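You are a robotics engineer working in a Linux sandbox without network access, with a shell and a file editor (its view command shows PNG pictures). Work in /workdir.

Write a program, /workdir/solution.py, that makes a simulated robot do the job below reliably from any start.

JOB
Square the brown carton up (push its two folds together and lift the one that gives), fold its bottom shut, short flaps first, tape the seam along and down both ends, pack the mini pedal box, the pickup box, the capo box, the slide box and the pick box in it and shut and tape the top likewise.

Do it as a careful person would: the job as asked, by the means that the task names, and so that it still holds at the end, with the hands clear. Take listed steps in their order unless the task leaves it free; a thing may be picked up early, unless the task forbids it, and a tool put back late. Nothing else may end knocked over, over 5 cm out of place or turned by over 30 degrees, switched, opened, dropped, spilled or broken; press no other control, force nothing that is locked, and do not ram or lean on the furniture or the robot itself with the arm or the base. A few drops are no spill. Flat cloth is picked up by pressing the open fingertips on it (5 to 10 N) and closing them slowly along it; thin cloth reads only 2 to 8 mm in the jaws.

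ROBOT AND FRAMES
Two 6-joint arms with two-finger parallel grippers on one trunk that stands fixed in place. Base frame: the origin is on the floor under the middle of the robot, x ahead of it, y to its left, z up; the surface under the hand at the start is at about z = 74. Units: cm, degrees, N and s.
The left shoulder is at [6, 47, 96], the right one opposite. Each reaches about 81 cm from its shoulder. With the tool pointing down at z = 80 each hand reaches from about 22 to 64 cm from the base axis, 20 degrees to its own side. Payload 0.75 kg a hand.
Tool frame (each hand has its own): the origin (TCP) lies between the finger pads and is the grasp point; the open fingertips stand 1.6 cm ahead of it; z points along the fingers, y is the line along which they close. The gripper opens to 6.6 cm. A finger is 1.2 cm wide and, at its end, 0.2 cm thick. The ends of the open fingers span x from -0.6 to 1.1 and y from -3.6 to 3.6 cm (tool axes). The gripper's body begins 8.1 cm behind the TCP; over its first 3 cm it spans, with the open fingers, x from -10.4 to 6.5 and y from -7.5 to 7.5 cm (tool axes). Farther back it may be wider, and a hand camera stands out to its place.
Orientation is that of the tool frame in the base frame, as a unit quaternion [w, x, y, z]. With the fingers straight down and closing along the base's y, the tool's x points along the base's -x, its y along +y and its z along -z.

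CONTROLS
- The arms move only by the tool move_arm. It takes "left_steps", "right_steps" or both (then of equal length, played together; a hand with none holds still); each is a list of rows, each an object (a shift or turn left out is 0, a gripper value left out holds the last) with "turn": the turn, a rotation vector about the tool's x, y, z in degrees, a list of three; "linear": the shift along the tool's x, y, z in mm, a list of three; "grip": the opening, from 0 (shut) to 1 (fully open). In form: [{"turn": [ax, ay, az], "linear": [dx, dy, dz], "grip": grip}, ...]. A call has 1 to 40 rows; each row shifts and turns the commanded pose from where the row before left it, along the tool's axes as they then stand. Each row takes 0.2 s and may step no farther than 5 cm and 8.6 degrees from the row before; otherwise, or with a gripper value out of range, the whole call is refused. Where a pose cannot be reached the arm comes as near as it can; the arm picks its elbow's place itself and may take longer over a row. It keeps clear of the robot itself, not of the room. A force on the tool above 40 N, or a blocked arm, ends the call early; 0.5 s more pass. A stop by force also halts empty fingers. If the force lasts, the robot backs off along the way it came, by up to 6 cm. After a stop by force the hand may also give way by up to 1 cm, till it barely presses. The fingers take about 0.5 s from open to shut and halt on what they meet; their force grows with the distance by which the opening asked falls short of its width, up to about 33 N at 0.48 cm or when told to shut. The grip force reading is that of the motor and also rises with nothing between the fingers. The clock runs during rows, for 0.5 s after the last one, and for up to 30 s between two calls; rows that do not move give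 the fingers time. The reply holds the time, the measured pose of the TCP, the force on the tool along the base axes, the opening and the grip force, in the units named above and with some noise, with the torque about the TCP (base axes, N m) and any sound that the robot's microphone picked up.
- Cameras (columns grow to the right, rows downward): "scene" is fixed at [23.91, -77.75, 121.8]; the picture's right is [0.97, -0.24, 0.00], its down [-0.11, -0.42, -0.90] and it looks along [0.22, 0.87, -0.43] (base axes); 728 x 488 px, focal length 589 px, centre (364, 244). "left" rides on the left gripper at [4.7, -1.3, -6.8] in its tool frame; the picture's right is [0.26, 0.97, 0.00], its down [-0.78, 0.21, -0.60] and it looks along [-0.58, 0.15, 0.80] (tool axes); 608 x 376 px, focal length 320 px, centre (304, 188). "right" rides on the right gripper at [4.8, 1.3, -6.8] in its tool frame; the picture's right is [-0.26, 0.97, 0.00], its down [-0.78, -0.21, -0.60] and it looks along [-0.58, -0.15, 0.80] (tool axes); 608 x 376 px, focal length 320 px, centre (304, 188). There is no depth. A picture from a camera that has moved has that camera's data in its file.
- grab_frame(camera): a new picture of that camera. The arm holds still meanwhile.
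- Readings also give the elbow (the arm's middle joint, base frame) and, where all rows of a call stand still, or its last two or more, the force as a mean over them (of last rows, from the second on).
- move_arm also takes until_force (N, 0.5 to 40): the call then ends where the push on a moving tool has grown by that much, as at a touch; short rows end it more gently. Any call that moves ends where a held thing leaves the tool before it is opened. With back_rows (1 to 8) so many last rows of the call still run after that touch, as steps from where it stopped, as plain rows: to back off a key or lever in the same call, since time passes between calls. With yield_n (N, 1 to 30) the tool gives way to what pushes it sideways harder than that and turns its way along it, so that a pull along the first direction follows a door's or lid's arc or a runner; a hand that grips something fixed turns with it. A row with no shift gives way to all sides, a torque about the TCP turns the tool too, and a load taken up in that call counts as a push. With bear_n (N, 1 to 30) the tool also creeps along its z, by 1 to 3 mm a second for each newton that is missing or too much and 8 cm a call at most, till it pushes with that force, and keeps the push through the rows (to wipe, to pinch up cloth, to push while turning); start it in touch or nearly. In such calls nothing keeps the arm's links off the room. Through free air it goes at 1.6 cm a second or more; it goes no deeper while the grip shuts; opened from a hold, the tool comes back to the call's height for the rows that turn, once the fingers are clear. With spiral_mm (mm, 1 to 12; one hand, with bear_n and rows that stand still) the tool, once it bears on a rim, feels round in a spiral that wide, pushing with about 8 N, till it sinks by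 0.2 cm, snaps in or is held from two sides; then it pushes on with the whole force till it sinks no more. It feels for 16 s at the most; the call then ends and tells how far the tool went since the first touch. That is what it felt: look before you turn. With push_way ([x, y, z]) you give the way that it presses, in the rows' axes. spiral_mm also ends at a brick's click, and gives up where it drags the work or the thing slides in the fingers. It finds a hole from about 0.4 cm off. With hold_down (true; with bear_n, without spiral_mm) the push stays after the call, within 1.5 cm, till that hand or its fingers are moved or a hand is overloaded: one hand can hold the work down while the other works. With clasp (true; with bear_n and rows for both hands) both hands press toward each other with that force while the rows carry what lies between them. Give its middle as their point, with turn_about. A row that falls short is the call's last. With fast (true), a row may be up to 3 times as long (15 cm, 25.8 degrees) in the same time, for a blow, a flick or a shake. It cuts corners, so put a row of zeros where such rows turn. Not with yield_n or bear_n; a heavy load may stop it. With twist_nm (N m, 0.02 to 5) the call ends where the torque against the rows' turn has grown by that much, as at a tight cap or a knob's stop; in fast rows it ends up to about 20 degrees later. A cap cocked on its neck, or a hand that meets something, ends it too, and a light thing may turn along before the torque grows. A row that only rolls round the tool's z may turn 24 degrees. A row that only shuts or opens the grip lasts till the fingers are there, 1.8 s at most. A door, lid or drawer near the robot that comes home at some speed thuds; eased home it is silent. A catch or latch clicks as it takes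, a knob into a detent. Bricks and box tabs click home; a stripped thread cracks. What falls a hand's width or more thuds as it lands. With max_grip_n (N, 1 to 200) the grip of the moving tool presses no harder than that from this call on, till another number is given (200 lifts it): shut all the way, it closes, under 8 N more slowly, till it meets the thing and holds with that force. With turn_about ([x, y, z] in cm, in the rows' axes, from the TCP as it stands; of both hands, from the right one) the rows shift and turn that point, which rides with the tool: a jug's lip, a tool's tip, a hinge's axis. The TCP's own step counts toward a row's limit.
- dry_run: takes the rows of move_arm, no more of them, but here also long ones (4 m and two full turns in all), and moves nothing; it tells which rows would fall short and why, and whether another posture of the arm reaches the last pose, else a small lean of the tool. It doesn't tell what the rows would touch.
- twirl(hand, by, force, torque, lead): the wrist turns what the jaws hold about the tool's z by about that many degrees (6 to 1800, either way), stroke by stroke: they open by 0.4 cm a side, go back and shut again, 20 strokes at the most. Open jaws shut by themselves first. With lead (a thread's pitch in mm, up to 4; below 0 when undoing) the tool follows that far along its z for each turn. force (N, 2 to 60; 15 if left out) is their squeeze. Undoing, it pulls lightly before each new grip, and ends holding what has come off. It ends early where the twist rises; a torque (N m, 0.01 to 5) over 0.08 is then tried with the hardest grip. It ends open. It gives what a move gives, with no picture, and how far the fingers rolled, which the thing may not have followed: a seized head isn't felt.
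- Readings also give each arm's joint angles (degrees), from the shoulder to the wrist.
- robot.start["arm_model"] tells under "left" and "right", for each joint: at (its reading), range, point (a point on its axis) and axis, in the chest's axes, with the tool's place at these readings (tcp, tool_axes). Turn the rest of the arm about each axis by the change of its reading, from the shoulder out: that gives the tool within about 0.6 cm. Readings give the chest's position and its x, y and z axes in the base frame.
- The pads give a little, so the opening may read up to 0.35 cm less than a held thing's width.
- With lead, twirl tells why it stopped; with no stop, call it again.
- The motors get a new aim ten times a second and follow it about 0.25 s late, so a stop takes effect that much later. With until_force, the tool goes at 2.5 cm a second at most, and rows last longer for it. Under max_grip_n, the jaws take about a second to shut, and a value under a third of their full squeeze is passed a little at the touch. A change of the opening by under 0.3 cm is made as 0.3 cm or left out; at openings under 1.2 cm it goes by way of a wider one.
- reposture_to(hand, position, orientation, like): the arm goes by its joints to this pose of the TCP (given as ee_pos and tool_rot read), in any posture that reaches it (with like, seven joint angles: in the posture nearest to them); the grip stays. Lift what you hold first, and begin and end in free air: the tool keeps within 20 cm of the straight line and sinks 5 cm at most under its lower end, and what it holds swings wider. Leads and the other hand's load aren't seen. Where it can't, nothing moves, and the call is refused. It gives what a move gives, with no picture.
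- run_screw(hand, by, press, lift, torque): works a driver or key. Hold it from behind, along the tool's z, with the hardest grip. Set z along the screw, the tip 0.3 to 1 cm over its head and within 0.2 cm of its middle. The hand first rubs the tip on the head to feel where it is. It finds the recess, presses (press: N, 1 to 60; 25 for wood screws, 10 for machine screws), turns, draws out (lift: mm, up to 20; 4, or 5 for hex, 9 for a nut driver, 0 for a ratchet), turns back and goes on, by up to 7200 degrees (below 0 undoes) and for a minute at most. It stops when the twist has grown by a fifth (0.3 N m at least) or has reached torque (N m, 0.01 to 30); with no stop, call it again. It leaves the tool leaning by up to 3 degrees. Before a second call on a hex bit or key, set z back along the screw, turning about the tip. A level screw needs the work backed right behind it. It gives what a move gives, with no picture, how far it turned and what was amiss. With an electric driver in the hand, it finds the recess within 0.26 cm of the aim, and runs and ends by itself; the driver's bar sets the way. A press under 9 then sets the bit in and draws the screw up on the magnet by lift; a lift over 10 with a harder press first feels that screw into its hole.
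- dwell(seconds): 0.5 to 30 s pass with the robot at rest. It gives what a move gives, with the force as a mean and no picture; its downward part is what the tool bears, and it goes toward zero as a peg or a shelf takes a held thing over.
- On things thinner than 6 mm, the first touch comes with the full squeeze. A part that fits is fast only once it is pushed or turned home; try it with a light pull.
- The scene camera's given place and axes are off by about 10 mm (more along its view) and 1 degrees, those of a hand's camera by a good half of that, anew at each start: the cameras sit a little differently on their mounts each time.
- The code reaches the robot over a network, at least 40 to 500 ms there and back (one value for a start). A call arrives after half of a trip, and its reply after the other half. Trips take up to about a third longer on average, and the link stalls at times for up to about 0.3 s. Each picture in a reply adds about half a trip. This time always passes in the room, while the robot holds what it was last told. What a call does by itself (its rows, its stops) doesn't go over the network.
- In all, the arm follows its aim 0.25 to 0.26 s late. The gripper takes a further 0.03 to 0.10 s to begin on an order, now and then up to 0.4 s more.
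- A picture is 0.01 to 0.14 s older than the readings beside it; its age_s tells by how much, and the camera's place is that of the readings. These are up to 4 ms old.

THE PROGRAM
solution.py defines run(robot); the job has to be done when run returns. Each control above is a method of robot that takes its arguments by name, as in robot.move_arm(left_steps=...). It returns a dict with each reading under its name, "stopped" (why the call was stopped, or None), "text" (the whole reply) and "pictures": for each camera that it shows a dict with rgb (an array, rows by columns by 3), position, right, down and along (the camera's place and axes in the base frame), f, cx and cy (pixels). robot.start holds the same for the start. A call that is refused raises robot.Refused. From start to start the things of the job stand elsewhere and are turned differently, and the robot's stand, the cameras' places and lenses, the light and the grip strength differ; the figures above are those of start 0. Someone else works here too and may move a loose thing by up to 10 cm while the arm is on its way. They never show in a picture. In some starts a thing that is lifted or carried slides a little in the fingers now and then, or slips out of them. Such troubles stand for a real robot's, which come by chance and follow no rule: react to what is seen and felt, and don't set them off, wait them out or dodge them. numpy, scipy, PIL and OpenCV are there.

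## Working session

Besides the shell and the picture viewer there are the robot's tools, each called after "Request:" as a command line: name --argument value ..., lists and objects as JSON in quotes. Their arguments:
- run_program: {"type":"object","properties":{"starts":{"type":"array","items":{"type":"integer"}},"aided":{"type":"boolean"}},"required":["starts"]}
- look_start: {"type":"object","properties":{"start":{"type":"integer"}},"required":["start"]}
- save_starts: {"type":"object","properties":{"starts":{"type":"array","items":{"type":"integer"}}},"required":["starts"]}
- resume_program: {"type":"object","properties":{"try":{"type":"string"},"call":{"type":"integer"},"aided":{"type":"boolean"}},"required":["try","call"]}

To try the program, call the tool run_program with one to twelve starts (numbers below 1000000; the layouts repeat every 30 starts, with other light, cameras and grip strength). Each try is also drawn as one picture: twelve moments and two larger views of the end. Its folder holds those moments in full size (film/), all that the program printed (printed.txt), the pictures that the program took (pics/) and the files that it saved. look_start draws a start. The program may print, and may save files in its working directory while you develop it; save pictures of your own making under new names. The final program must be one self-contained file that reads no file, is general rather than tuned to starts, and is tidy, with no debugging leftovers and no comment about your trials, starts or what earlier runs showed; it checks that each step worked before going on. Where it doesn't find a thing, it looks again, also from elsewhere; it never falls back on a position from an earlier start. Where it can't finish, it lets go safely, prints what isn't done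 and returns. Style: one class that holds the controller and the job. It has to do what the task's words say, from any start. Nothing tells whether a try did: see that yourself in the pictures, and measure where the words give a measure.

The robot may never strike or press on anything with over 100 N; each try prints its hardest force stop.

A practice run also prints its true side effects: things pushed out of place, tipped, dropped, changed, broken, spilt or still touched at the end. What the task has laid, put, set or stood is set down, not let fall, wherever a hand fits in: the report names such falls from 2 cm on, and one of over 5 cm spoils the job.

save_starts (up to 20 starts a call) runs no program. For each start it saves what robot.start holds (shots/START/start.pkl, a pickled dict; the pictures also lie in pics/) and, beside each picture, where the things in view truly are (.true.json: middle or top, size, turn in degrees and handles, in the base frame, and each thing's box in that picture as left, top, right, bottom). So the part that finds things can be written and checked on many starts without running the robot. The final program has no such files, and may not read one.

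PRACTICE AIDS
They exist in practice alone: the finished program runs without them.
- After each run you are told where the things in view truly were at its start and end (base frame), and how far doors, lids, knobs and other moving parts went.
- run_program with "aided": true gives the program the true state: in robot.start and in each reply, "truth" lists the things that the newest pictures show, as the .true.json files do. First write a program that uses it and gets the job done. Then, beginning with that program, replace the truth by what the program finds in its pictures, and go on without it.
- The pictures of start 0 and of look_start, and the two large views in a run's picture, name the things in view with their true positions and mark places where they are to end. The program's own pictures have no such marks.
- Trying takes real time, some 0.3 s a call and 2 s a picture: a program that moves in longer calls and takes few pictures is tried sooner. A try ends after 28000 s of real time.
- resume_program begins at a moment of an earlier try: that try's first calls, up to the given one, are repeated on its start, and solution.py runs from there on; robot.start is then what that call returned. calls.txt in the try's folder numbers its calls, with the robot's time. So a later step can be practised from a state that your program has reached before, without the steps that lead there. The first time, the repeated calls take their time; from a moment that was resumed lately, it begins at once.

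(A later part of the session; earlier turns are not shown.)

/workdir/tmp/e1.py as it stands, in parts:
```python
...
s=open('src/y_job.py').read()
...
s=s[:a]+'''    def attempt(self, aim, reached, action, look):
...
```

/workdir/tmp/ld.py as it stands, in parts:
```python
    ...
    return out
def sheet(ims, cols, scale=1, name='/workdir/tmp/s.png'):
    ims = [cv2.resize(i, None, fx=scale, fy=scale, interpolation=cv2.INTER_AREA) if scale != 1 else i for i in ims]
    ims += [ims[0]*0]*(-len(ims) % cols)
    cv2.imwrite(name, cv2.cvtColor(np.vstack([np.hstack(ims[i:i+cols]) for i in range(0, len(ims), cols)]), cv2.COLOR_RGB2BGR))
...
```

Request:
run_program --starts '[150,153,156,159,162,165,168,171,174,177]' --aided false

```text
start 150: the program ran to its end; ended at 1178 s after 484 calls; force stops 0; side effects: none; picture: runs/076_start150/film.png
truly, at the start (base frame, cm): brown carton middle [43.8, -6.7, 74.2], turned -98.0 degrees; mini pedal box middle [48.1, 26.8, 76.6], turned -7.0 degrees; brown carton inside top [39.4, -6.0, 82.3], turned -98.0 degrees; pickup box middle [62.0, 25.0, 76.0], turned -7.0 degrees; capo box middle [44.0, 18.0, 75.6], turned -9.0 degrees; slide box middle [54.7, 16.7, 76.0], turned -9.0 degrees; pick box middle [64.4, 15.4, 75.4], turned -6.0 degrees; blue order tray middle [54.7, 21.3, 74.6], turned -97.0 degrees; brown carton left bottom flap middle [35.6, -2.4, 74.8], turned to 0.0 degrees (shut 90.0, open 0.0); brown carton front bottom flap middle [34.8, -5.4, 74.2], turned to 0.0 degrees (shut 90.0, open 0.0); brown carton back bottom flap middle [32.5, -21.2, 75.1], turned to 0.0 degrees (shut 90.0, open 0.0); brown carton left wall middle [44.2, -3.7, 74.8], turned to 2.0 degrees (shut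 90.0, open 0.0); brown carton right bottom flap middle [32.4, -24.2, 74.5], turned to -0.0 degrees (shut 90.0, open 0.0); brown carton back wall middle [41.5, -22.5, 75.1], turned to 178.0 degrees (shut 90.0, open 0.0); brown carton right wall middle [41.1, -25.5, 74.5], turned to 2.0 degrees (shut 90.0, open 0.0); brown carton left top flap middle [52.9, -4.9, 74.8], turned to 0.0 degrees (shut 90.0, open 0.0)
truly, at the end (base frame, cm): brown carton middle [33.8, -19.6, 79.2], turned 134.0 degrees; brown carton front top flap middle [36.7, -16.8, 84.3], turned to 90.2 degrees (shut 90.0, open 0.0); brown carton left top flap middle [44.6, -19.1, 83.9], turned to 90.0 degrees (shut 90.0, open 0.0); red tape gun middle [44.0, -43.5, 76.9], turned -11.0 degrees; brown carton left wall middle [47.4, -22.0, 79.2], turned to 89.6 degrees (shut 90.0, open 0.0); brown carton back top flap middle [42.6, -11.1, 84.3], turned to 90.3 degrees (shut 90.0, open 0.0); brown carton right top flap middle [34.8, -8.8, 83.9], turned to 90.0 degrees (shut 90.0, open 0.0); brown carton front bottom flap middle [36.7, -16.8, 74.2], turned to 90.0 degrees (shut 90.0, open 0.0); blue order tray middle [54.7, 21.3, 74.6], turned -97.0 degrees; brown carton back wall middle [45.6, -8.2, 79.2], turned to 90.4 degrees (shut 90.0, open 0.0); brown carton right wall middle [32.0, -5.8, 79.2], turned to 89.6 degrees (shut 90.0, open 0.0)
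truly, parts that move: brown carton left bottom flap turns from 90 (shut) to 0 (open) degrees: 0 at the start, 0 to 146 on the way, 89.7 at the end; brown carton front bottom flap turns from 90 (shut) to 0 (open) degrees: 0 at the start, 0 to 90.8 on the way, 90 at the end; brown carton back bottom flap turns from 90 (shut) to 0 (open) degrees: 0 at the start, -6.1 to 90.7 on the way, 90 at the end; brown carton left wall turns from 90 (shut) to 0 (open) degrees: 2 at the start, 2 to 135 on the way, 89.6 at the end; brown carton right bottom flap turns from 90 (shut) to 0 (open) degrees: -0 at the start, -0 to 142.4 on the way, 89.7 at the end; brown carton back wall turns from 90 (shut) to 0 (open) degrees: 178 at the start, 45 to 178 on the way, 90.4 at the end; brown carton right wall turns from 90 (shut) to 0 (open) degrees: 2 at the start, 2 to 135 on the way, 89.6 at the end; brown carton left top flap turns from 90 (shut) to 0 (open) degrees: 0 at the start, 0 to 136.8 on the way, 90 at the end
The carton is packed and taped shut.

start 153: the program ran to its end; ended at 1181 s after 483 calls; force stops 0; side effects: none; picture: runs/076_start153/film.png
truly, at the start (base frame, cm): brown carton middle [46.4, -13.6, 74.2], turned -95.0 degrees; mini pedal box middle [57.1, 21.0, 76.6], turned -179.0 degrees; brown carton inside top [42.0, -13.2, 82.3], turned -95.0 degrees; pickup box middle [43.1, 20.8, 76.0], turned -179.0 degrees; capo box middle [59.9, 30.2, 75.6], turned 179.0 degrees; slide box middle [49.1, 30.1, 76.0], turned 179.0 degrees; pick box middle [39.3, 29.9, 75.4], turned -178.0 degrees; brown carton left bottom flap middle [38.0, -9.8, 74.8], turned to 0.0 degrees (shut 90.0, open 0.0); brown carton front bottom flap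 middle [37.3, -12.7, 74.2], turned to 0.0 degrees (shut 90.0, open 0.0); brown carton back bottom flap middle [35.9, -28.7, 75.1], turned to 0.0 degrees (shut 90.0, open 0.0); brown carton left wall middle [46.7, -10.6, 74.8], turned to 2.0 degrees (shut 90.0, open 0.0); brown carton back wall middle [45.0, -29.5, 75.1], turned to 178.0 degrees (shut 90.0, open 0.0); blue order tray middle [49.8, 25.5, 74.6], turned 91.0 degrees; brown carton left top flap middle [55.4, -11.3, 74.8], turned to 0.0 degrees (shut 90.0, open 0.0); brown carton front top flap middle [55.5, -14.4, 74.2], turned to 0.0 degrees (shut 90.0, open 0.0); brown carton back top flap middle [54.1, -30.3, 75.1], turned to 0.0 degrees (shut 90.0, open 0.0)
truly, at the end (base frame, cm): brown carton middle [34.0, -19.1, 79.2], turned 135.0 degrees; brown carton front top flap middle [36.9, -16.3, 84.3], turned to 90.2 degrees (shut 90.0, open 0.0); brown carton left top flap middle [44.8, -18.4, 83.9], turned to 90.0 degrees (shut 90.0, open 0.0); brown carton left wall middle [47.7, -21.3, 79.2], turned to 89.7 degrees (shut 90.0, open 0.0); red tape gun middle [46.7, -48.8, 76.9], turned -19.0 degrees; brown carton back top flap middle [42.7, -10.4, 84.3], turned to 90.3 degrees (shut 90.0, open 0.0); brown carton right top flap middle [34.7, -8.3, 83.9], turned to 90.0 degrees (shut 90.0, open 0.0); blue order tray middle [49.8, 25.5, 74.6], turned 91.0 degrees; brown carton back wall middle [45.5, -7.5, 79.2], turned to 90.3 degrees (shut 90.0, open 0.0); brown carton right wall middle [31.9, -5.4, 79.2], turned to 89.7 degrees (shut 90.0, open 0.0)
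truly, parts that move: brown carton left bottom flap turns from 90 (shut) to 0 (open) degrees: 0 at the start, 0 to 147.2 on the way, 89.7 at the end; brown carton front bottom flap turns from 90 (shut) to 0 (open) degrees: 0 at the start, 0 to 91.2 on the way, 90 at the end; brown carton back bottom flap turns from 90 (shut) to 0 (open) degrees: 0 at the start, -5.5 to 91.2 on the way, 90 at the end; brown carton left wall turns from 90 (shut) to 0 (open) degrees: 2 at the start, 2 to 135 on the way, 89.7 at the end; brown carton back wall turns from 90 (shut) to 0 (open) degrees: 178 at the start, 45 to 178 on the way, 90.3 at the end; brown carton left top flap turns from 90 (shut) to 0 (open) degrees: 0 at the start, 0 to 136.8 on the way, 90 at the end; brown carton front top flap turns from 90 (shut) to 0 (open) degrees: 0 at the start, -83.3 to 90.7 on the way, 90.2 at the end; brown carton back top flap turns from 90 (shut) to 0 (open) degrees: 0 at the start, -4.2 to 90.7 on the way, 90.3 at the end
The carton is packed and taped shut.

start 156: the program ran to its end; ended at 1171 s after 475 calls; force stops 0; side effects: none; picture: runs/076_start156/film.png
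truly, at the start (base frame, cm): brown carton middle [39.5, -16.4, 74.2], turned -109.0 degrees; mini pedal box middle [51.7, 14.4, 76.6], turned -170.0 degrees; brown carton inside top [35.3, -15.0, 82.3], turned -109.0 degrees; pickup box middle [37.9, 11.8, 76.0], turned -170.0 degrees; capo box middle [52.9, 24.0, 75.6], turned -172.0 degrees; slide box middle [42.3, 22.0, 76.0], turned -172.0 degrees; pick box middle [32.7, 20.2, 75.4], turned -169.0 degrees; brown carton left wall middle [40.5, -13.6, 74.8], turned to 2.0 degrees (shut 90.0, open 0.0); brown carton left bottom flap middle [32.2, -10.8, 74.8], turned to 0.0 degrees (shut 90.0, open 0.0); brown carton left top flap middle [48.8, -16.4, 74.8], turned to 0.0 degrees (shut 90.0, open 0.0); brown carton front bottom flap middle [30.9, -13.5, 74.2], turned to 0.0 degrees (shut 90.0, open 0.0); brown carton front top flap middle [48.2, -19.4, 74.2], turned to 0.0 degrees (shut 90.0, open 0.0); blue order tray middle [43.7, 17.6, 74.6], turned 100.0 degrees; brown carton back wall middle [34.4, -31.6, 75.1], turned to 178.0 degrees (shut 90.0, open 0.0); brown carton back bottom flap middle [25.7, -28.6, 75.1], turned to 0.0 degrees (shut 90.0, open 0.0); brown carton back top flap middle [43.0, -34.5, 75.1], turned to 0.0 degrees (shut 90.0, open 0.0)
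truly, at the end (base frame, cm): brown carton middle [33.8, -19.6, 79.2], turned 134.0 degrees; brown carton front top flap middle [36.7, -16.8, 84.3], turned to 90.2 degrees (shut 90.0, open 0.0); brown carton left top flap middle [44.6, -19.0, 83.9], turned to 90.0 degrees (shut 90.0, open 0.0); brown carton left wall middle [47.4, -21.9, 79.2], turned to 89.6 degrees (shut 90.0, open 0.0); red tape gun middle [41.9, -54.1, 76.9], turned 0.0 degrees; brown carton back top flap middle [42.5, -11.0, 84.3], turned to 90.3 degrees (shut 90.0, open 0.0); brown carton right top flap middle [34.6, -8.8, 83.9], turned to 90.0 degrees (shut 90.0, open 0.0); blue order tray middle [43.7, 17.6, 74.6], turned 100.0 degrees; brown carton back wall middle [45.4, -8.1, 79.2], turned to 90.4 degrees (shut 90.0, open 0.0); brown carton right wall middle [31.8, -5.9, 79.2], turned to 89.6 degrees (shut 90.0, open 0.0); carton leaflet middle [66.9, -22.6, 87.3], turned -92.0 degrees
truly, parts that move: brown carton left wall turns from 90 (shut) to 0 (open) degrees: 2 at the start, 2 to 135 on the way, 89.6 at the end; brown carton left bottom flap turns from 90 (shut) to 0 (open) degrees: 0 at the start, 0 to 153.5 on the way, 89.7 at the end; brown carton left top flap turns from 90 (shut) to 0 (open) degrees: 0 at the start, 0 to 136.9 on the way, 90 at the end; brown carton front bottom flap turns from 90 (shut) to 0 (open) degrees: 0 at the start, 0 to 91.4 on the way, 90 at the end; brown carton front top flap turns from 90 (shut) to 0 (open) degrees: 0 at the start, -84.3 to 90.7 on the way, 90.2 at the end; brown carton back wall turns from 90 (shut) to 0 (open) degrees: 178 at the start, 45 to 178 on the way, 90.4 at the end; brown carton back bottom flap turns from 90 (shut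) to 0 (open) degrees: 0 at the start, -5.7 to 91.3 on the way, 90 at the end; brown carton back top flap turns from 90 (shut) to 0 (open) degrees: 0 at the start, -7.9 to 90.7 on the way, 90.3 at the end
The carton is packed and taped shut.

start 159: the program ran to its end; ended at 1443 s after 523 calls; force stops 0; side effects: none; picture: runs/076_start159/film.png
truly, at the start (base frame, cm): brown carton middle [40.0, -14.0, 74.2], turned -90.0 degrees; mini pedal box middle [36.6, 14.9, 76.6], turned 74.0 degrees; brown carton inside top [35.5, -14.0, 82.3], turned -90.0 degrees; pickup box middle [40.4, 28.4, 76.0], turned 74.0 degrees; capo box middle [44.7, 9.6, 75.6], turned 72.0 degrees; slide box middle [47.6, 20.0, 76.0], turned 72.0 degrees; pick box middle [50.2, 29.4, 75.4], turned 75.0 degrees; brown carton left bottom flap middle [31.3, -11.0, 74.8], turned to 0.0 degrees (shut 90.0, open 0.0); brown carton front bottom flap middle [30.9, -14.0, 74.2], turned to 0.0 degrees (shut 90.0, open 0.0); brown carton left wall middle [40.0, -11.0, 74.8], turned to 2.0 degrees (shut 90.0, open 0.0); blue order tray middle [43.0, 20.6, 74.6], turned -16.0 degrees; brown carton left top flap middle [48.7, -11.0, 74.8], turned to 0.0 degrees (shut 90.0, open 0.0); brown carton back bottom flap middle [30.9, -30.0, 75.1], turned to 0.0 degrees (shut 90.0, open 0.0); brown carton front top flap middle [49.1, -14.0, 74.2], turned to 0.0 degrees (shut 90.0, open 0.0); brown carton back wall middle [40.0, -30.0, 75.1], turned to 178.0 degrees (shut 90.0, open 0.0)
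truly, at the end (base frame, cm): brown carton middle [33.0, -19.6, 79.2], turned 132.0 degrees; brown carton front top flap middle [36.0, -16.8, 84.3], turned to 90.3 degrees (shut 90.0, open 0.0); brown carton left top flap middle [43.8, -19.3, 83.9], turned to 90.0 degrees (shut 90.0, open 0.0); red tape gun middle [42.4, -47.8, 76.9], turned 9.0 degrees; brown carton left wall middle [46.5, -22.3, 79.2], turned to 89.7 degrees (shut 90.0, open 0.0); brown carton back top flap middle [42.0, -11.2, 84.3], turned to 90.3 degrees (shut 90.0, open 0.0); brown carton right top flap middle [34.2, -8.8, 83.9], turned to 90.0 degrees (shut 90.0, open 0.0); blue order tray middle [43.0, 20.6, 74.6], turned -16.0 degrees; brown carton back wall middle [45.0, -8.5, 79.2], turned to 90.3 degrees (shut 90.0, open 0.0); brown carton right wall middle [31.5, -5.8, 79.2], turned to 89.7 degrees (shut 90.0, open 0.0); brown carton back bottom flap middle [42.0, -11.2, 74.2], turned to 90.0 degrees (shut 90.0, open 0.0)
truly, parts that move: brown carton left bottom flap turns from 90 (shut) to 0 (open) degrees: 0 at the start, 0 to 149.4 on the way, 89.7 at the end; brown carton front bottom flap turns from 90 (shut) to 0 (open) degrees: 0 at the start, 0 to 91.5 on the way, 90 at the end; brown carton left wall turns from 90 (shut) to 0 (open) degrees: 2 at the start, 2 to 135.1 on the way, 89.7 at the end; brown carton left top flap turns from 90 (shut) to 0 (open) degrees: 0 at the start, 0 to 136.8 on the way, 90 at the end; brown carton back bottom flap turns from 90 (shut) to 0 (open) degrees: 0 at the start, -5.8 to 91.4 on the way, 90 at the end; brown carton front top flap turns from 90 (shut) to 0 (open) degrees: 0 at the start, -84.8 to 90.9 on the way, 90.3 at the end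; brown carton back wall turns from 90 (shut) to 0 (open) degrees: 178 at the start, 45 to 178 on the way, 90.3 at the end; brown carton back top flap turns from 90 (shut) to 0 (open) degrees: 0 at the start, -5.3 to 90.9 on the way, 90.3 at the end
While trying to stand the carton up: the carton seems to have moved.
While trying to pack the pickup box: what the left hand held has slipped out.
While trying to pack the capo box: what the left hand held has slipped out.
The carton is packed and taped shut.

start 162: the program ran to its end; ended at 1135 s after 468 calls; force stops 0; side effects: none; picture: runs/076_start162/film.png
truly, at the start (base frame, cm): brown carton middle [42.4, -23.2, 74.2], turned -91.0 degrees; mini pedal box middle [54.4, 17.9, 76.6], turned -114.0 degrees; brown carton inside top [37.9, -23.1, 82.3], turned -91.0 degrees; pickup box middle [48.6, 5.1, 76.0], turned -114.0 degrees; capo box middle [47.2, 24.4, 75.6], turned -116.0 degrees; slide box middle [42.8, 14.5, 76.0], turned -116.0 degrees; pick box middle [38.7, 5.6, 75.4], turned -113.0 degrees; brown carton back wall middle [42.1, -39.2, 75.1], turned to 178.0 degrees (shut 90.0, open 0.0); brown carton back top flap middle [51.2, -39.3, 75.1], turned to 0.0 degrees (shut 90.0, open 0.0); brown carton right wall middle [42.0, -42.2, 74.5], turned to 2.0 degrees (shut 90.0, open 0.0); brown carton right top flap middle [50.8, -42.3, 74.5], turned to -0.0 degrees (shut 90.0, open 0.0); brown carton front top flap middle [51.5, -23.4, 74.2], turned to 0.0 degrees (shut 90.0, open 0.0); carton leaflet middle [68.0, -31.0, 87.3], turned -90.0 degrees; brown carton back bottom flap middle [32.9, -39.0, 75.1], turned to 0.0 degrees (shut 90.0, open 0.0); brown carton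 left wall middle [42.4, -20.2, 74.8], turned to 2.0 degrees (shut 90.0, open 0.0); brown carton left top flap middle [51.2, -20.3, 74.8], turned to 0.0 degrees (shut 90.0, open 0.0)
truly, at the end (base frame, cm): brown carton middle [32.4, -19.3, 79.2], turned 138.0 degrees; brown carton front top flap middle [35.2, -16.3, 84.3], turned to 90.2 degrees (shut 90.0, open 0.0); brown carton left top flap middle [43.2, -18.0, 83.9], turned to 90.0 degrees (shut 90.0, open 0.0); brown carton left wall middle [46.2, -20.8, 79.2], turned to 89.8 degrees (shut 90.0, open 0.0); brown carton back top flap middle [40.7, -10.2, 84.3], turned to 90.3 degrees (shut 90.0, open 0.0); brown carton right top flap middle [32.7, -8.4, 83.9], turned to 90.0 degrees (shut 90.0, open 0.0); red tape gun middle [43.2, -64.3, 76.9], turned 0.0 degrees; carton leaflet middle [68.0, -31.0, 87.3], turned -90.0 degrees; brown carton back wall middle [43.5, -7.2, 79.2], turned to 90.2 degrees (shut 90.0, open 0.0); brown carton right wall middle [29.7, -5.7, 79.2], turned to 89.8 degrees (shut 90.0, open 0.0); blue order tray middle [47.7, 13.6, 74.6], turned 157.0 degrees
truly, parts that move: brown carton back wall turns from 90 (shut) to 0 (open) degrees: 178 at the start, 45 to 178 on the way, 90.2 at the end; brown carton back top flap turns from 90 (shut) to 0 (open) degrees: 0 at the start, -8.1 to 90.8 on the way, 90.3 at the end; brown carton right wall turns from 90 (shut) to 0 (open) degrees: 2 at the start, 2 to 135 on the way, 89.8 at the end; brown carton right top flap turns from 90 (shut) to 0 (open) degrees: -0 at the start, -0 to 136.7 on the way, 90 at the end; brown carton front top flap turns from 90 (shut) to 0 (open) degrees: 0 at the start, -83.1 to 90.8 on the way, 90.2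 at the end; brown carton back bottom flap turns from 90 (shut) to 0 (open) degrees: 0 at the start, -6.2 to 91 on the way, 90 at the end; brown carton left wall turns from 90 (shut) to 0 (open) degrees: 2 at the start, 2 to 135 on the way, 89.8 at the end; brown carton left top flap turns from 90 (shut) to 0 (open) degrees: 0 at the start, 0 to 136.9 on the way, 90 at the end
While trying to turn the carton over: the carton seems to have moved.
The carton is packed and taped shut.

start 165: the program ran to its end; ended at 1298 s after 473 calls; force stops 0; side effects: none; picture: runs/076_start165/film.png
truly, at the start (base frame, cm): mini pedal box middle [35.2, 24.3, 76.6], turned 76.0 degrees; brown carton inside top [35.5, -4.0, 82.3], turned -90.0 degrees; pickup box middle [38.6, 37.8, 76.0], turned 76.0 degrees; capo box middle [43.3, 19.1, 75.6], turned 74.0 degrees; slide box middle [46.0, 29.6, 76.0], turned 74.0 degrees; pick box middle [48.4, 39.1, 75.4], turned 77.0 degrees; blue order tray middle [41.4, 30.1, 74.6], turned -14.0 degrees; brown carton left bottom flap middle [31.3, -1.0, 74.8], turned to 0.0 degrees (shut 90.0, open 0.0); brown carton left wall middle [40.0, -1.0, 74.8], turned to 2.0 degrees (shut 90.0, open 0.0); brown carton front bottom flap middle [30.9, -4.0, 74.2], turned to 0.0 degrees (shut 90.0, open 0.0); brown carton left top flap middle [48.7, -1.0, 74.8], turned to 0.0 degrees (shut 90.0, open 0.0); brown carton front top flap middle [49.1, -4.0, 74.2], turned to 0.0 degrees (shut 90.0, open 0.0); brown carton back wall middle [40.0, -20.0, 75.1], turned to 178.0 degrees (shut 90.0, open 0.0); brown carton back bottom flap middle [30.9, -20.0, 75.1], turned to 0.0 degrees (shut 90.0, open 0.0); brown carton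 right bottom flap middle [31.3, -23.0, 74.5], turned to -0.0 degrees (shut 90.0, open 0.0); brown carton right wall middle [40.0, -23.0, 74.5], turned to 2.0 degrees (shut 90.0, open 0.0)
truly, at the end (base frame, cm): brown carton middle [33.3, -18.8, 79.2], turned 134.0 degrees; brown carton front top flap middle [36.2, -16.0, 84.3], turned to 90.2 degrees (shut 90.0, open 0.0); brown carton left top flap middle [44.1, -18.2, 83.9], turned to 90.0 degrees (shut 90.0, open 0.0); red tape gun middle [42.3, -40.5, 76.9], turned -7.0 degrees; brown carton left wall middle [47.0, -21.1, 79.2], turned to 89.7 degrees (shut 90.0, open 0.0); blue order tray middle [41.4, 30.1, 74.6], turned -14.0 degrees; brown carton back top flap middle [42.1, -10.2, 84.3], turned to 90.3 degrees (shut 90.0, open 0.0); brown carton right top flap middle [34.2, -8.0, 83.9], turned to 90.0 degrees (shut 90.0, open 0.0); brown carton front bottom flap middle [36.2, -16.0, 74.2], turned to 90.0 degrees (shut 90.0, open 0.0); brown carton back wall middle [45.0, -7.3, 79.2], turned to 90.3 degrees (shut 90.0, open 0.0); brown carton right wall middle [31.4, -5.0, 79.2], turned to 89.7 degrees (shut 90.0, open 0.0)
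truly, parts that move: brown carton left bottom flap turns from 90 (shut) to 0 (open) degrees: 0 at the start, 0 to 151.2 on the way, 89.7 at the end; brown carton left wall turns from 90 (shut) to 0 (open) degrees: 2 at the start, 2 to 135.1 on the way, 89.7 at the end; brown carton front bottom flap turns from 90 (shut) to 0 (open) degrees: 0 at the start, 0 to 90.9 on the way, 90 at the end; brown carton left top flap turns from 90 (shut) to 0 (open) degrees: 0 at the start, 0 to 136.8 on the way, 90 at the end; brown carton front top flap turns from 90 (shut) to 0 (open) degrees: 0 at the start, -84.1 to 90.9 on the way, 90.2 at the end; brown carton back wall turns from 90 (shut) to 0 (open) degrees: 178 at the start, 45 to 178 on the way, 90.3 at the end; brown carton back bottom flap turns from 90 (shut) to 0 (open) degrees: 0 at the start, -5.1 to 90.8 on the way, 90 at the end; brown carton right bottom flap turns from 90 (shut) to 0 (open) degrees: -0 at the start, -0 to 142.8 on the way, 89.7 at the end
The carton is packed and taped shut.

start 168: the program ran to its end; ended at 3449 s after 655 calls; force stops 0; side effects: none; picture: runs/076_start168/film.png
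truly, at the start (base frame, cm): mini pedal box middle [41.1, -1.5, 76.6], turned 124.0 degrees; brown carton inside top [27.5, -29.3, 82.3], turned -107.0 degrees; pickup box middle [33.3, 10.1, 76.0], turned 124.0 degrees; capo box middle [50.4, 1.1, 75.6], turned 122.0 degrees; slide box middle [44.4, 10.1, 76.0], turned 122.0 degrees; pick box middle [38.9, 18.3, 75.4], turned 125.0 degrees; blue order tray middle [40.9, 7.1, 74.6], turned 34.0 degrees; brown carton left top flap middle [41.0, -30.2, 74.8], turned to 0.0 degrees (shut 90.0, open 0.0); brown carton front top flap middle [40.5, -33.2, 74.2], turned to 0.0 degrees (shut 90.0, open 0.0); carton leaflet middle [63.6, -35.1, 87.3], turned -92.0 degrees; brown carton left wall middle [32.6, -27.7, 74.8], turned to 2.0 degrees (shut 90.0, open 0.0); brown carton back top flap middle [35.8, -48.5, 75.1], turned to 0.0 degrees (shut 90.0, open 0.0); brown carton left bottom flap middle [24.2, -25.2, 74.8], turned to 0.0 degrees (shut 90.0, open 0.0); brown carton back wall middle [27.1, -45.9, 75.1], turned to 178.0 degrees (shut 90.0, open 0.0); brown carton front bottom flap middle [23.0, -28.0, 74.2], turned to 0.0 degrees (shut 90.0, open 0.0); brown carton back bottom flap middle [18.3, -43.3, 75.1], turned to 0.0 degrees (shut 90.0, open 0.0)
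truly, at the end (base frame, cm): brown carton middle [41.5, -13.3, 79.2], turned -46.0 degrees; brown carton right top flap middle [40.5, -24.0, 83.9], turned to 90.0 degrees (shut 90.0, open 0.0); brown carton back top flap middle [32.5, -21.7, 84.3], turned to 90.1 degrees (shut 90.0, open 0.0); brown carton back wall middle [29.6, -24.5, 79.2], turned to 89.6 degrees (shut 90.0, open 0.0); brown carton right wall middle [43.2, -27.0, 79.2], turned to 90.4 degrees (shut 90.0, open 0.0); brown carton front top flap middle [38.6, -16.1, 84.3], turned to 90.3 degrees (shut 90.0, open 0.0); brown carton left top flap middle [30.6, -13.7, 83.9], turned to 90.0 degrees (shut 90.0, open 0.0); carton leaflet middle [63.6, -35.1, 87.3], turned -92.0 degrees; brown carton left wall middle [27.8, -10.8, 79.2], turned to 90.4 degrees (shut 90.0, open 0.0); red tape gun middle [38.9, -67.8, 76.9], turned -1.0 degrees
truly, parts that move: brown carton left top flap turns from 90 (shut) to 0 (open) degrees: 0 at the start, 0 to 136.8 on the way, 90 at the end; brown carton front top flap turns from 90 (shut) to 0 (open) degrees: 0 at the start, -10.6 to 90.7 on the way, 90.3 at the end; brown carton left wall turns from 90 (shut) to 0 (open) degrees: 2 at the start, 2 to 135.1 on the way, 90.4 at the end; brown carton back top flap turns from 90 (shut) to 0 (open) degrees: 0 at the start, -84.2 to 90.7 on the way, 90.1 at the end; brown carton left bottom flap turns from 90 (shut) to 0 (open) degrees: 0 at the start, 0 to 135.7 on the way, 89.7 at the end; brown carton back wall turns from 90 (shut) to 0 (open) degrees: 178 at the start, 45 to 178 on the way, 89.6 at the end; brown carton front bottom flap turns from 90 (shut) to 0 (open) degrees: 0 at the start, 0 to 90.4 on the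 way, 90 at the end; brown carton back bottom flap turns from 90 (shut) to 0 (open) degrees: 0 at the start, -6.2 to 90.3 on the way, 90 at the end
While trying to stand the carton up: the carton seems to have moved.
While trying to turn the carton over: the carton is not to be found.
While trying to turn the carton over: the carton is not to be found.
While trying to turn the carton over: the carton is not to be found.
While trying to turn the carton over: the carton is not to be found.
While trying to turn the carton over: the carton is not to be found.
While trying to turn the carton over: the carton is not to be found.
While trying to turn the carton over: the carton is not to be found.
While trying to turn the carton over: the carton is not to be found.
While trying to turn the carton over: the carton is not to be found.
While trying to pack the mini pedal box: the mini pedal box seems to have moved.
The carton is packed and taped shut.

start 171: the program ran to its end; ended at 1274 s after 492 calls; force stops 0; side effects: none; picture: runs/076_start171/film.png
truly, at the start (base frame, cm): brown carton middle [34.0, -2.5, 74.2], turned -78.0 degrees; mini pedal box middle [49.6, 20.9, 76.6], turned 154.0 degrees; brown carton inside top [29.6, -3.4, 82.3], turned -78.0 degrees; pickup box middle [37.0, 26.9, 76.0], turned 154.0 degrees; capo box middle [56.3, 27.9, 75.6], turned 152.0 degrees; slide box middle [46.6, 32.5, 76.0], turned 152.0 degrees; pick box middle [37.7, 36.7, 75.4], turned 155.0 degrees; blue order tray middle [45.1, 28.1, 74.6], turned 64.0 degrees; brown carton left bottom flap middle [24.8, -1.3, 74.8], turned to 0.0 degrees (shut 90.0, open 0.0); brown carton left wall middle [33.3, 0.5, 74.8], turned to 2.0 degrees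 (shut 90.0, open 0.0); brown carton front bottom flap middle [25.0, -4.4, 74.2], turned to 0.0 degrees (shut 90.0, open 0.0); brown carton left top flap middle [41.9, 2.3, 74.8], turned to 0.0 degrees (shut 90.0, open 0.0); brown carton front top flap middle [42.9, -0.6, 74.2], turned to 0.0 degrees (shut 90.0, open 0.0); brown carton back bottom flap middle [28.3, -20.0, 75.1], turned to 0.0 degrees (shut 90.0, open 0.0); brown carton back wall middle [37.2, -18.1, 75.1], turned to 178.0 degrees (shut 90.0, open 0.0); brown carton back top flap middle [46.2, -16.2, 75.1], turned to 0.0 degrees (shut 90.0, open 0.0)
truly, at the end (base frame, cm): brown carton middle [31.1, -20.2, 79.2], turned 130.0 degrees; brown carton left top flap middle [41.8, -20.5, 83.9], turned to 90.0 degrees (shut 90.0, open 0.0); brown carton front top flap middle [34.3, -17.7, 84.3], turned to 90.2 degrees (shut 90.0, open 0.0); red tape gun middle [38.5, -42.9, 76.9], turned 17.0 degrees; brown carton left wall middle [44.5, -23.6, 79.2], turned to 89.1 degrees (shut 90.0, open 0.0); brown carton back top flap middle [40.4, -12.2, 84.3], turned to 90.3 degrees (shut 90.0, open 0.0); blue order tray middle [45.1, 28.1, 74.6], turned 64.0 degrees; brown carton right top flap middle [32.9, -9.4, 83.9], turned to 90.0 degrees (shut 90.0, open 0.0); brown carton back wall middle [43.6, -9.6, 79.2], turned to 90.9 degrees (shut 90.0, open 0.0); brown carton right wall middle [30.2, -6.3, 79.2], turned to 89.1 degrees (shut 90.0, open 0.0)
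truly, parts that move: brown carton left bottom flap turns from 90 (shut) to 0 (open) degrees: 0 at the start, 0 to 153.2 on the way, 89.7 at the end; brown carton left wall turns from 90 (shut) to 0 (open) degrees: 2 at the start, 2 to 135 on the way, 89.1 at the end; brown carton front bottom flap turns from 90 (shut) to 0 (open) degrees: 0 at the start, 0 to 90.6 on the way, 90 at the end; brown carton left top flap turns from 90 (shut) to 0 (open) degrees: 0 at the start, 0 to 136.9 on the way, 90 at the end; brown carton front top flap turns from 90 (shut) to 0 (open) degrees: 0 at the start, -83.3 to 90.6 on the way, 90.2 at the end; brown carton back bottom flap turns from 90 (shut) to 0 (open) degrees: 0 at the start, -6.3 to 90.6 on the way, 90 at the end; brown carton back wall turns from 90 (shut) to 0 (open) degrees: 178 at the start, 45 to 178 on the way, 90.9 at the end; brown carton back top flap turns from 90 (shut) to 0 (open) degrees: 0 at the start, -5.3 to 90.5 on the way, 90.3 at the end
The carton is packed and taped shut.

start 174: the program ran to its end; ended at 1653 s after 666 calls; force stops 0; side effects: none; picture: runs/076_start174/film.png
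truly, at the start (base frame, cm): brown carton middle [35.8, -1.5, 74.2], turned -91.0 degrees; mini pedal box middle [40.1, 35.3, 76.6], turned -91.0 degrees; brown carton inside top [31.3, -1.4, 82.3], turned -91.0 degrees; pickup box middle [40.0, 21.3, 76.0], turned -91.0 degrees; capo box middle [31.0, 38.4, 75.6], turned -93.0 degrees; slide box middle [30.8, 27.6, 76.0], turned -93.0 degrees; pick box middle [30.7, 17.8, 75.4], turned -90.0 degrees; brown carton left bottom flap middle [27.1, 1.7, 74.8], turned to 0.0 degrees (shut 90.0, open 0.0); brown carton left wall middle [35.9, 1.6, 74.8], turned to 2.0 degrees (shut 90.0, open 0.0); brown carton front bottom flap middle [26.7, -1.3, 74.2], turned to 0.0 degrees (shut 90.0, open 0.0); brown carton left top flap middle [44.6, 1.4, 74.8], turned to 0.0 degrees (shut 90.0, open 0.0); blue order tray middle [35.4, 28.2, 74.6], turned 179.0 degrees; brown carton back bottom flap middle [26.3, -17.3, 75.1], turned to 0.0 degrees (shut 90.0, open 0.0); brown carton front top flap middle [44.9, -1.6, 74.2], turned to 0.0 degrees (shut 90.0, open 0.0); brown carton back wall middle [35.5, -17.4, 75.1], turned to 178.0 degrees (shut 90.0, open 0.0); brown carton right bottom flap middle [26.7, -20.3, 74.5], turned to -0.0 degrees (shut 90.0, open 0.0)
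truly, at the end (base frame, cm): brown carton middle [34.2, -18.2, 79.2], turned 133.0 degrees; brown carton front top flap middle [37.2, -15.4, 84.3], turned to 90.2 degrees (shut 90.0, open 0.0); red tape gun middle [41.6, -38.2, 76.9], turned -2.0 degrees; brown carton left top flap middle [45.1, -17.8, 83.9], turned to 90.0 degrees (shut 90.0, open 0.0); blue order tray middle [35.5, 28.2, 74.6], turned 179.0 degrees; brown carton left wall middle [47.9, -20.7, 79.2], turned to 89.8 degrees (shut 90.0, open 0.0); brown carton back top flap middle [43.2, -9.8, 84.3], turned to 90.3 degrees (shut 90.0, open 0.0); brown carton right top flap middle [35.3, -7.4, 83.9], turned to 90.0 degrees (shut 90.0, open 0.0); brown carton front bottom flap middle [37.2, -15.4, 74.2], turned to 90.0 degrees (shut 90.0, open 0.0); brown carton back wall middle [46.1, -7.0, 79.2], turned to 90.2 degrees (shut 90.0, open 0.0); brown carton right wall middle [32.5, -4.5, 79.2], turned to 89.8 degrees (shut 90.0, open 0.0)
truly, parts that move: brown carton left bottom flap turns from 90 (shut) to 0 (open) degrees: 0 at the start, 0 to 153.6 on the way, 89.7 at the end; brown carton left wall turns from 90 (shut) to 0 (open) degrees: 2 at the start, 2 to 135.1 on the way, 89.8 at the end; brown carton front bottom flap turns from 90 (shut) to 0 (open) degrees: 0 at the start, 0 to 91.1 on the way, 90 at the end; brown carton left top flap turns from 90 (shut) to 0 (open) degrees: 0 at the start, 0 to 136.8 on the way, 90 at the end; brown carton back bottom flap turns from 90 (shut) to 0 (open) degrees: 0 at the start, -5.9 to 90.9 on the way, 90 at the end; brown carton front top flap turns from 90 (shut) to 0 (open) degrees: 0 at the start, -84.3 to 90.9 on the way, 90.2 at the end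; brown carton back wall turns from 90 (shut) to 0 (open) degrees: 178 at the start, 45 to 178 on the way, 90.2 at the end; brown carton right bottom flap turns from 90 (shut) to 0 (open) degrees: -0 at the start, -0 to 143.2 on the way, 89.7 at the end
Moving the carton, as there is no room to hold the carton for taping.
Moving the carton, as there is no room to hold the carton for taping.
Moving the carton, as there is no room to hold the carton for taping.
Moving the carton, as there is no room to hold the carton for taping.
Moving the carton, as there is no room to hold the carton for taping.
The carton is packed and taped shut.

start 177: the program ran to its end; ended at 1354 s after 487 calls; force stops 0; side effects: none; picture: runs/076_start177/film.png
truly, at the start (base frame, cm): brown carton middle [36.3, -15.2, 74.2], turned -76.0 degrees; mini pedal box middle [42.8, 16.2, 76.6], turned 117.0 degrees; brown carton inside top [32.0, -16.3, 82.3], turned -76.0 degrees; pickup box middle [36.5, 28.7, 76.0], turned 117.0 degrees; capo box middle [52.3, 17.7, 75.6], turned 115.0 degrees; slide box middle [47.5, 27.4, 76.0], turned 115.0 degrees; pick box middle [43.0, 36.1, 75.4], turned 118.0 degrees; brown carton left wall middle [35.6, -12.3, 74.8], turned to 2.0 degrees (shut 90.0, open 0.0); brown carton left bottom flap middle [27.1, -14.5, 74.8], turned to 0.0 degrees (shut 90.0, open 0.0); brown carton left top flap middle [44.0, -10.1, 74.8], turned to 0.0 degrees (shut 90.0, open 0.0); brown carton front bottom flap middle [27.5, -17.5, 74.2], turned to 0.0 degrees (shut 90.0, open 0.0); brown carton front top flap middle [45.2, -12.9, 74.2], turned to 0.0 degrees (shut 90.0, open 0.0); brown carton back wall middle [40.3, -30.7, 75.1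], turned to 178.0 degrees (shut 90.0, open 0.0); blue order tray middle [43.6, 24.7, 74.6], turned 27.0 degrees; brown carton back bottom flap middle [31.5, -33.0, 75.1], turned to 0.0 degrees (shut 90.0, open 0.0); brown carton back top flap middle [49.2, -28.4, 75.1], turned to 0.0 degrees (shut 90.0, open 0.0)
truly, at the end (base frame, cm): brown carton middle [33.0, -19.4, 79.2], turned 134.0 degrees; brown carton front top flap middle [35.9, -16.6, 84.3], turned to 90.3 degrees (shut 90.0, open 0.0); brown carton left top flap middle [43.8, -18.9, 83.9], turned to 90.0 degrees (shut 90.0, open 0.0); brown carton left wall middle [46.6, -21.9, 79.2], turned to 90.0 degrees (shut 90.0, open 0.0); red tape gun middle [48.6, -46.7, 76.9], turned 11.0 degrees; brown carton back top flap middle [41.9, -10.9, 84.3], turned to 90.3 degrees (shut 90.0, open 0.0); blue order tray middle [43.6, 24.7, 74.6], turned 27.0 degrees; brown carton right top flap middle [34.0, -8.6, 83.9], turned to 90.0 degrees (shut 90.0, open 0.0); brown carton front bottom flap middle [35.9, -16.6, 74.2], turned to 90.0 degrees (shut 90.0, open 0.0); brown carton back wall middle [44.9, -8.1, 79.2], turned to 90.0 degrees (shut 90.0, open 0.0); brown carton right wall middle [31.2, -5.7, 79.2], turned to 90.0 degrees (shut 90.0, open 0.0)
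truly, parts that move: brown carton left wall turns from 90 (shut) to 0 (open) degrees: 2 at the start, 2 to 135 on the way, 90 at the end; brown carton left bottom flap turns from 90 (shut) to 0 (open) degrees: 0 at the start, 0 to 153.2 on the way, 89.7 at the end; brown carton left top flap turns from 90 (shut) to 0 (open) degrees: 0 at the start, 0 to 136.8 on the way, 90 at the end; brown carton front bottom flap turns from 90 (shut) to 0 (open) degrees: 0 at the start, 0 to 91.2 on the way, 90 at the end; brown carton front top flap turns from 90 (shut) to 0 (open) degrees: 0 at the start, -83.2 to 91 on the way, 90.3 at the end; brown carton back wall turns from 90 (shut) to 0 (open) degrees: 178 at the start, 45 to 178 on the way, 90 at the end; brown carton back bottom flap turns from 90 (shut) to 0 (open) degrees: 0 at the start, -5.4 to 91.3 on the way, 90 at the end; brown carton back top flap turns from 90 (shut) to 0 (open) degrees: 0 at the start, -5.2 to 91 on the way, 90.3 at the end
While trying to tape the bottom: what the right hand held has slipped out.
The carton is packed and taped shut.
```

View /workdir/runs/076_start150/film.png

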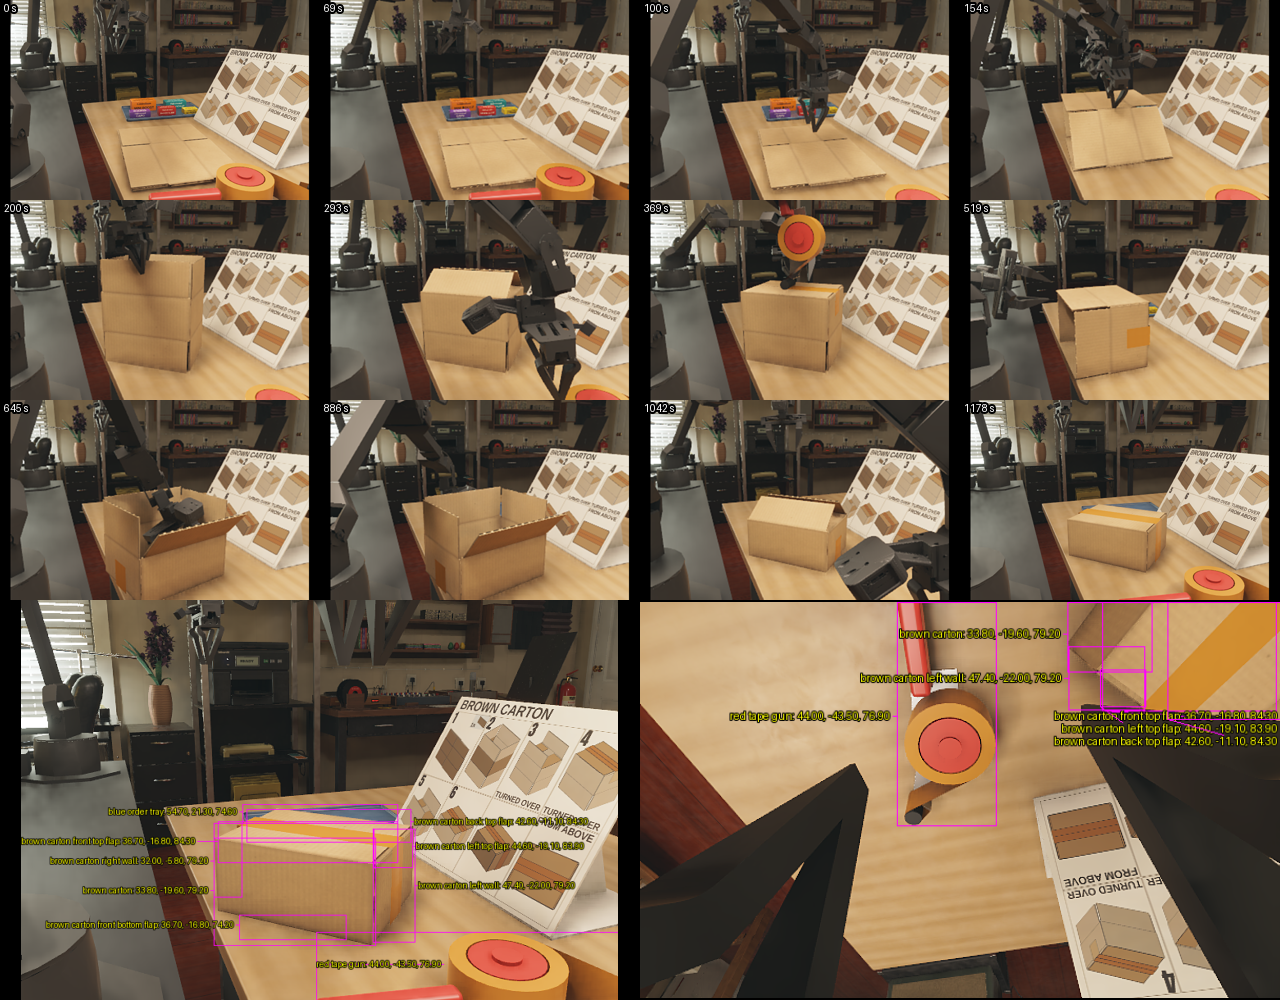

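```bash
cd /workdir; cp solution.py tmp/sol_076.py; cp -r src tmp/src_076; ls runs/076_start150 runs/076_start150/film; ls runs/076_start150/pics | wc -l; ls runs/076_start150/pics | tail -20; df -h /workdir | tail -1
```

```text
runs/076_start150:
calls.txt
film
film.png
pics
printed.txt
solution.py

runs/076_start150/film:
00_0s.png
01_69s.png
02_100s.png
03_154s.png
04_200s.png
05_293s.png
06_369s.png
07_519s.png
08_645s.png
09_886s.png
10_1042s.png
11_1178s.png
230
474_left.json
474_left.png
475_right.json
475_right.png
477_right.json
477_right.png
481_right.json
481_right.png
489_right.json
489_right.png
491_left.json
491_left.png
493_left.json
493_left.png
529_right.json
529_right.png
531_left.json
531_left.png
532_right.json
532_right.png
/dev/vda        252G  6.3G   75G   8% /
```

```bash
cd /workdir && cat > tmp/ends.py <<'E'
import sys,glob,cv2,numpy as np
run=sys.argv[1]
ds=sorted(glob.glob(f'runs/{run}_start*'),key=lambda d:int(d.split('start')[1]))
ims=[]
for d in ds:
    f=sorted(glob.glob(d+'/film/*.png'))[-1]
    im=cv2.imread(f)
    h,w=im.shape[:2]
    im=im[int(h*.3):,int(w*.15):int(w*.95)]
    im=cv2.resize(im,(480,int(480*im.shape[0]/im.shape[1])))
    cv2.putText(im,d.split('start')[1],(5,20),0,.7,(0,255,255),2)
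    ims.append(im)
H=max(i.shape[0] for i in ims)
ims=[cv2.copyMakeBorder(i,0,H-i.shape[0],0,0,0) for i in ims]
while len(ims)%3: ims.append(np.zeros_like(ims[0]))
cv2.imwrite('tmp/s.png',np.vstack([np.hstack(ims[i:i+3]) for i in range(0,len(ims),3)]))
E
python3 tmp/ends.py 076
```

```text
(no output)
```

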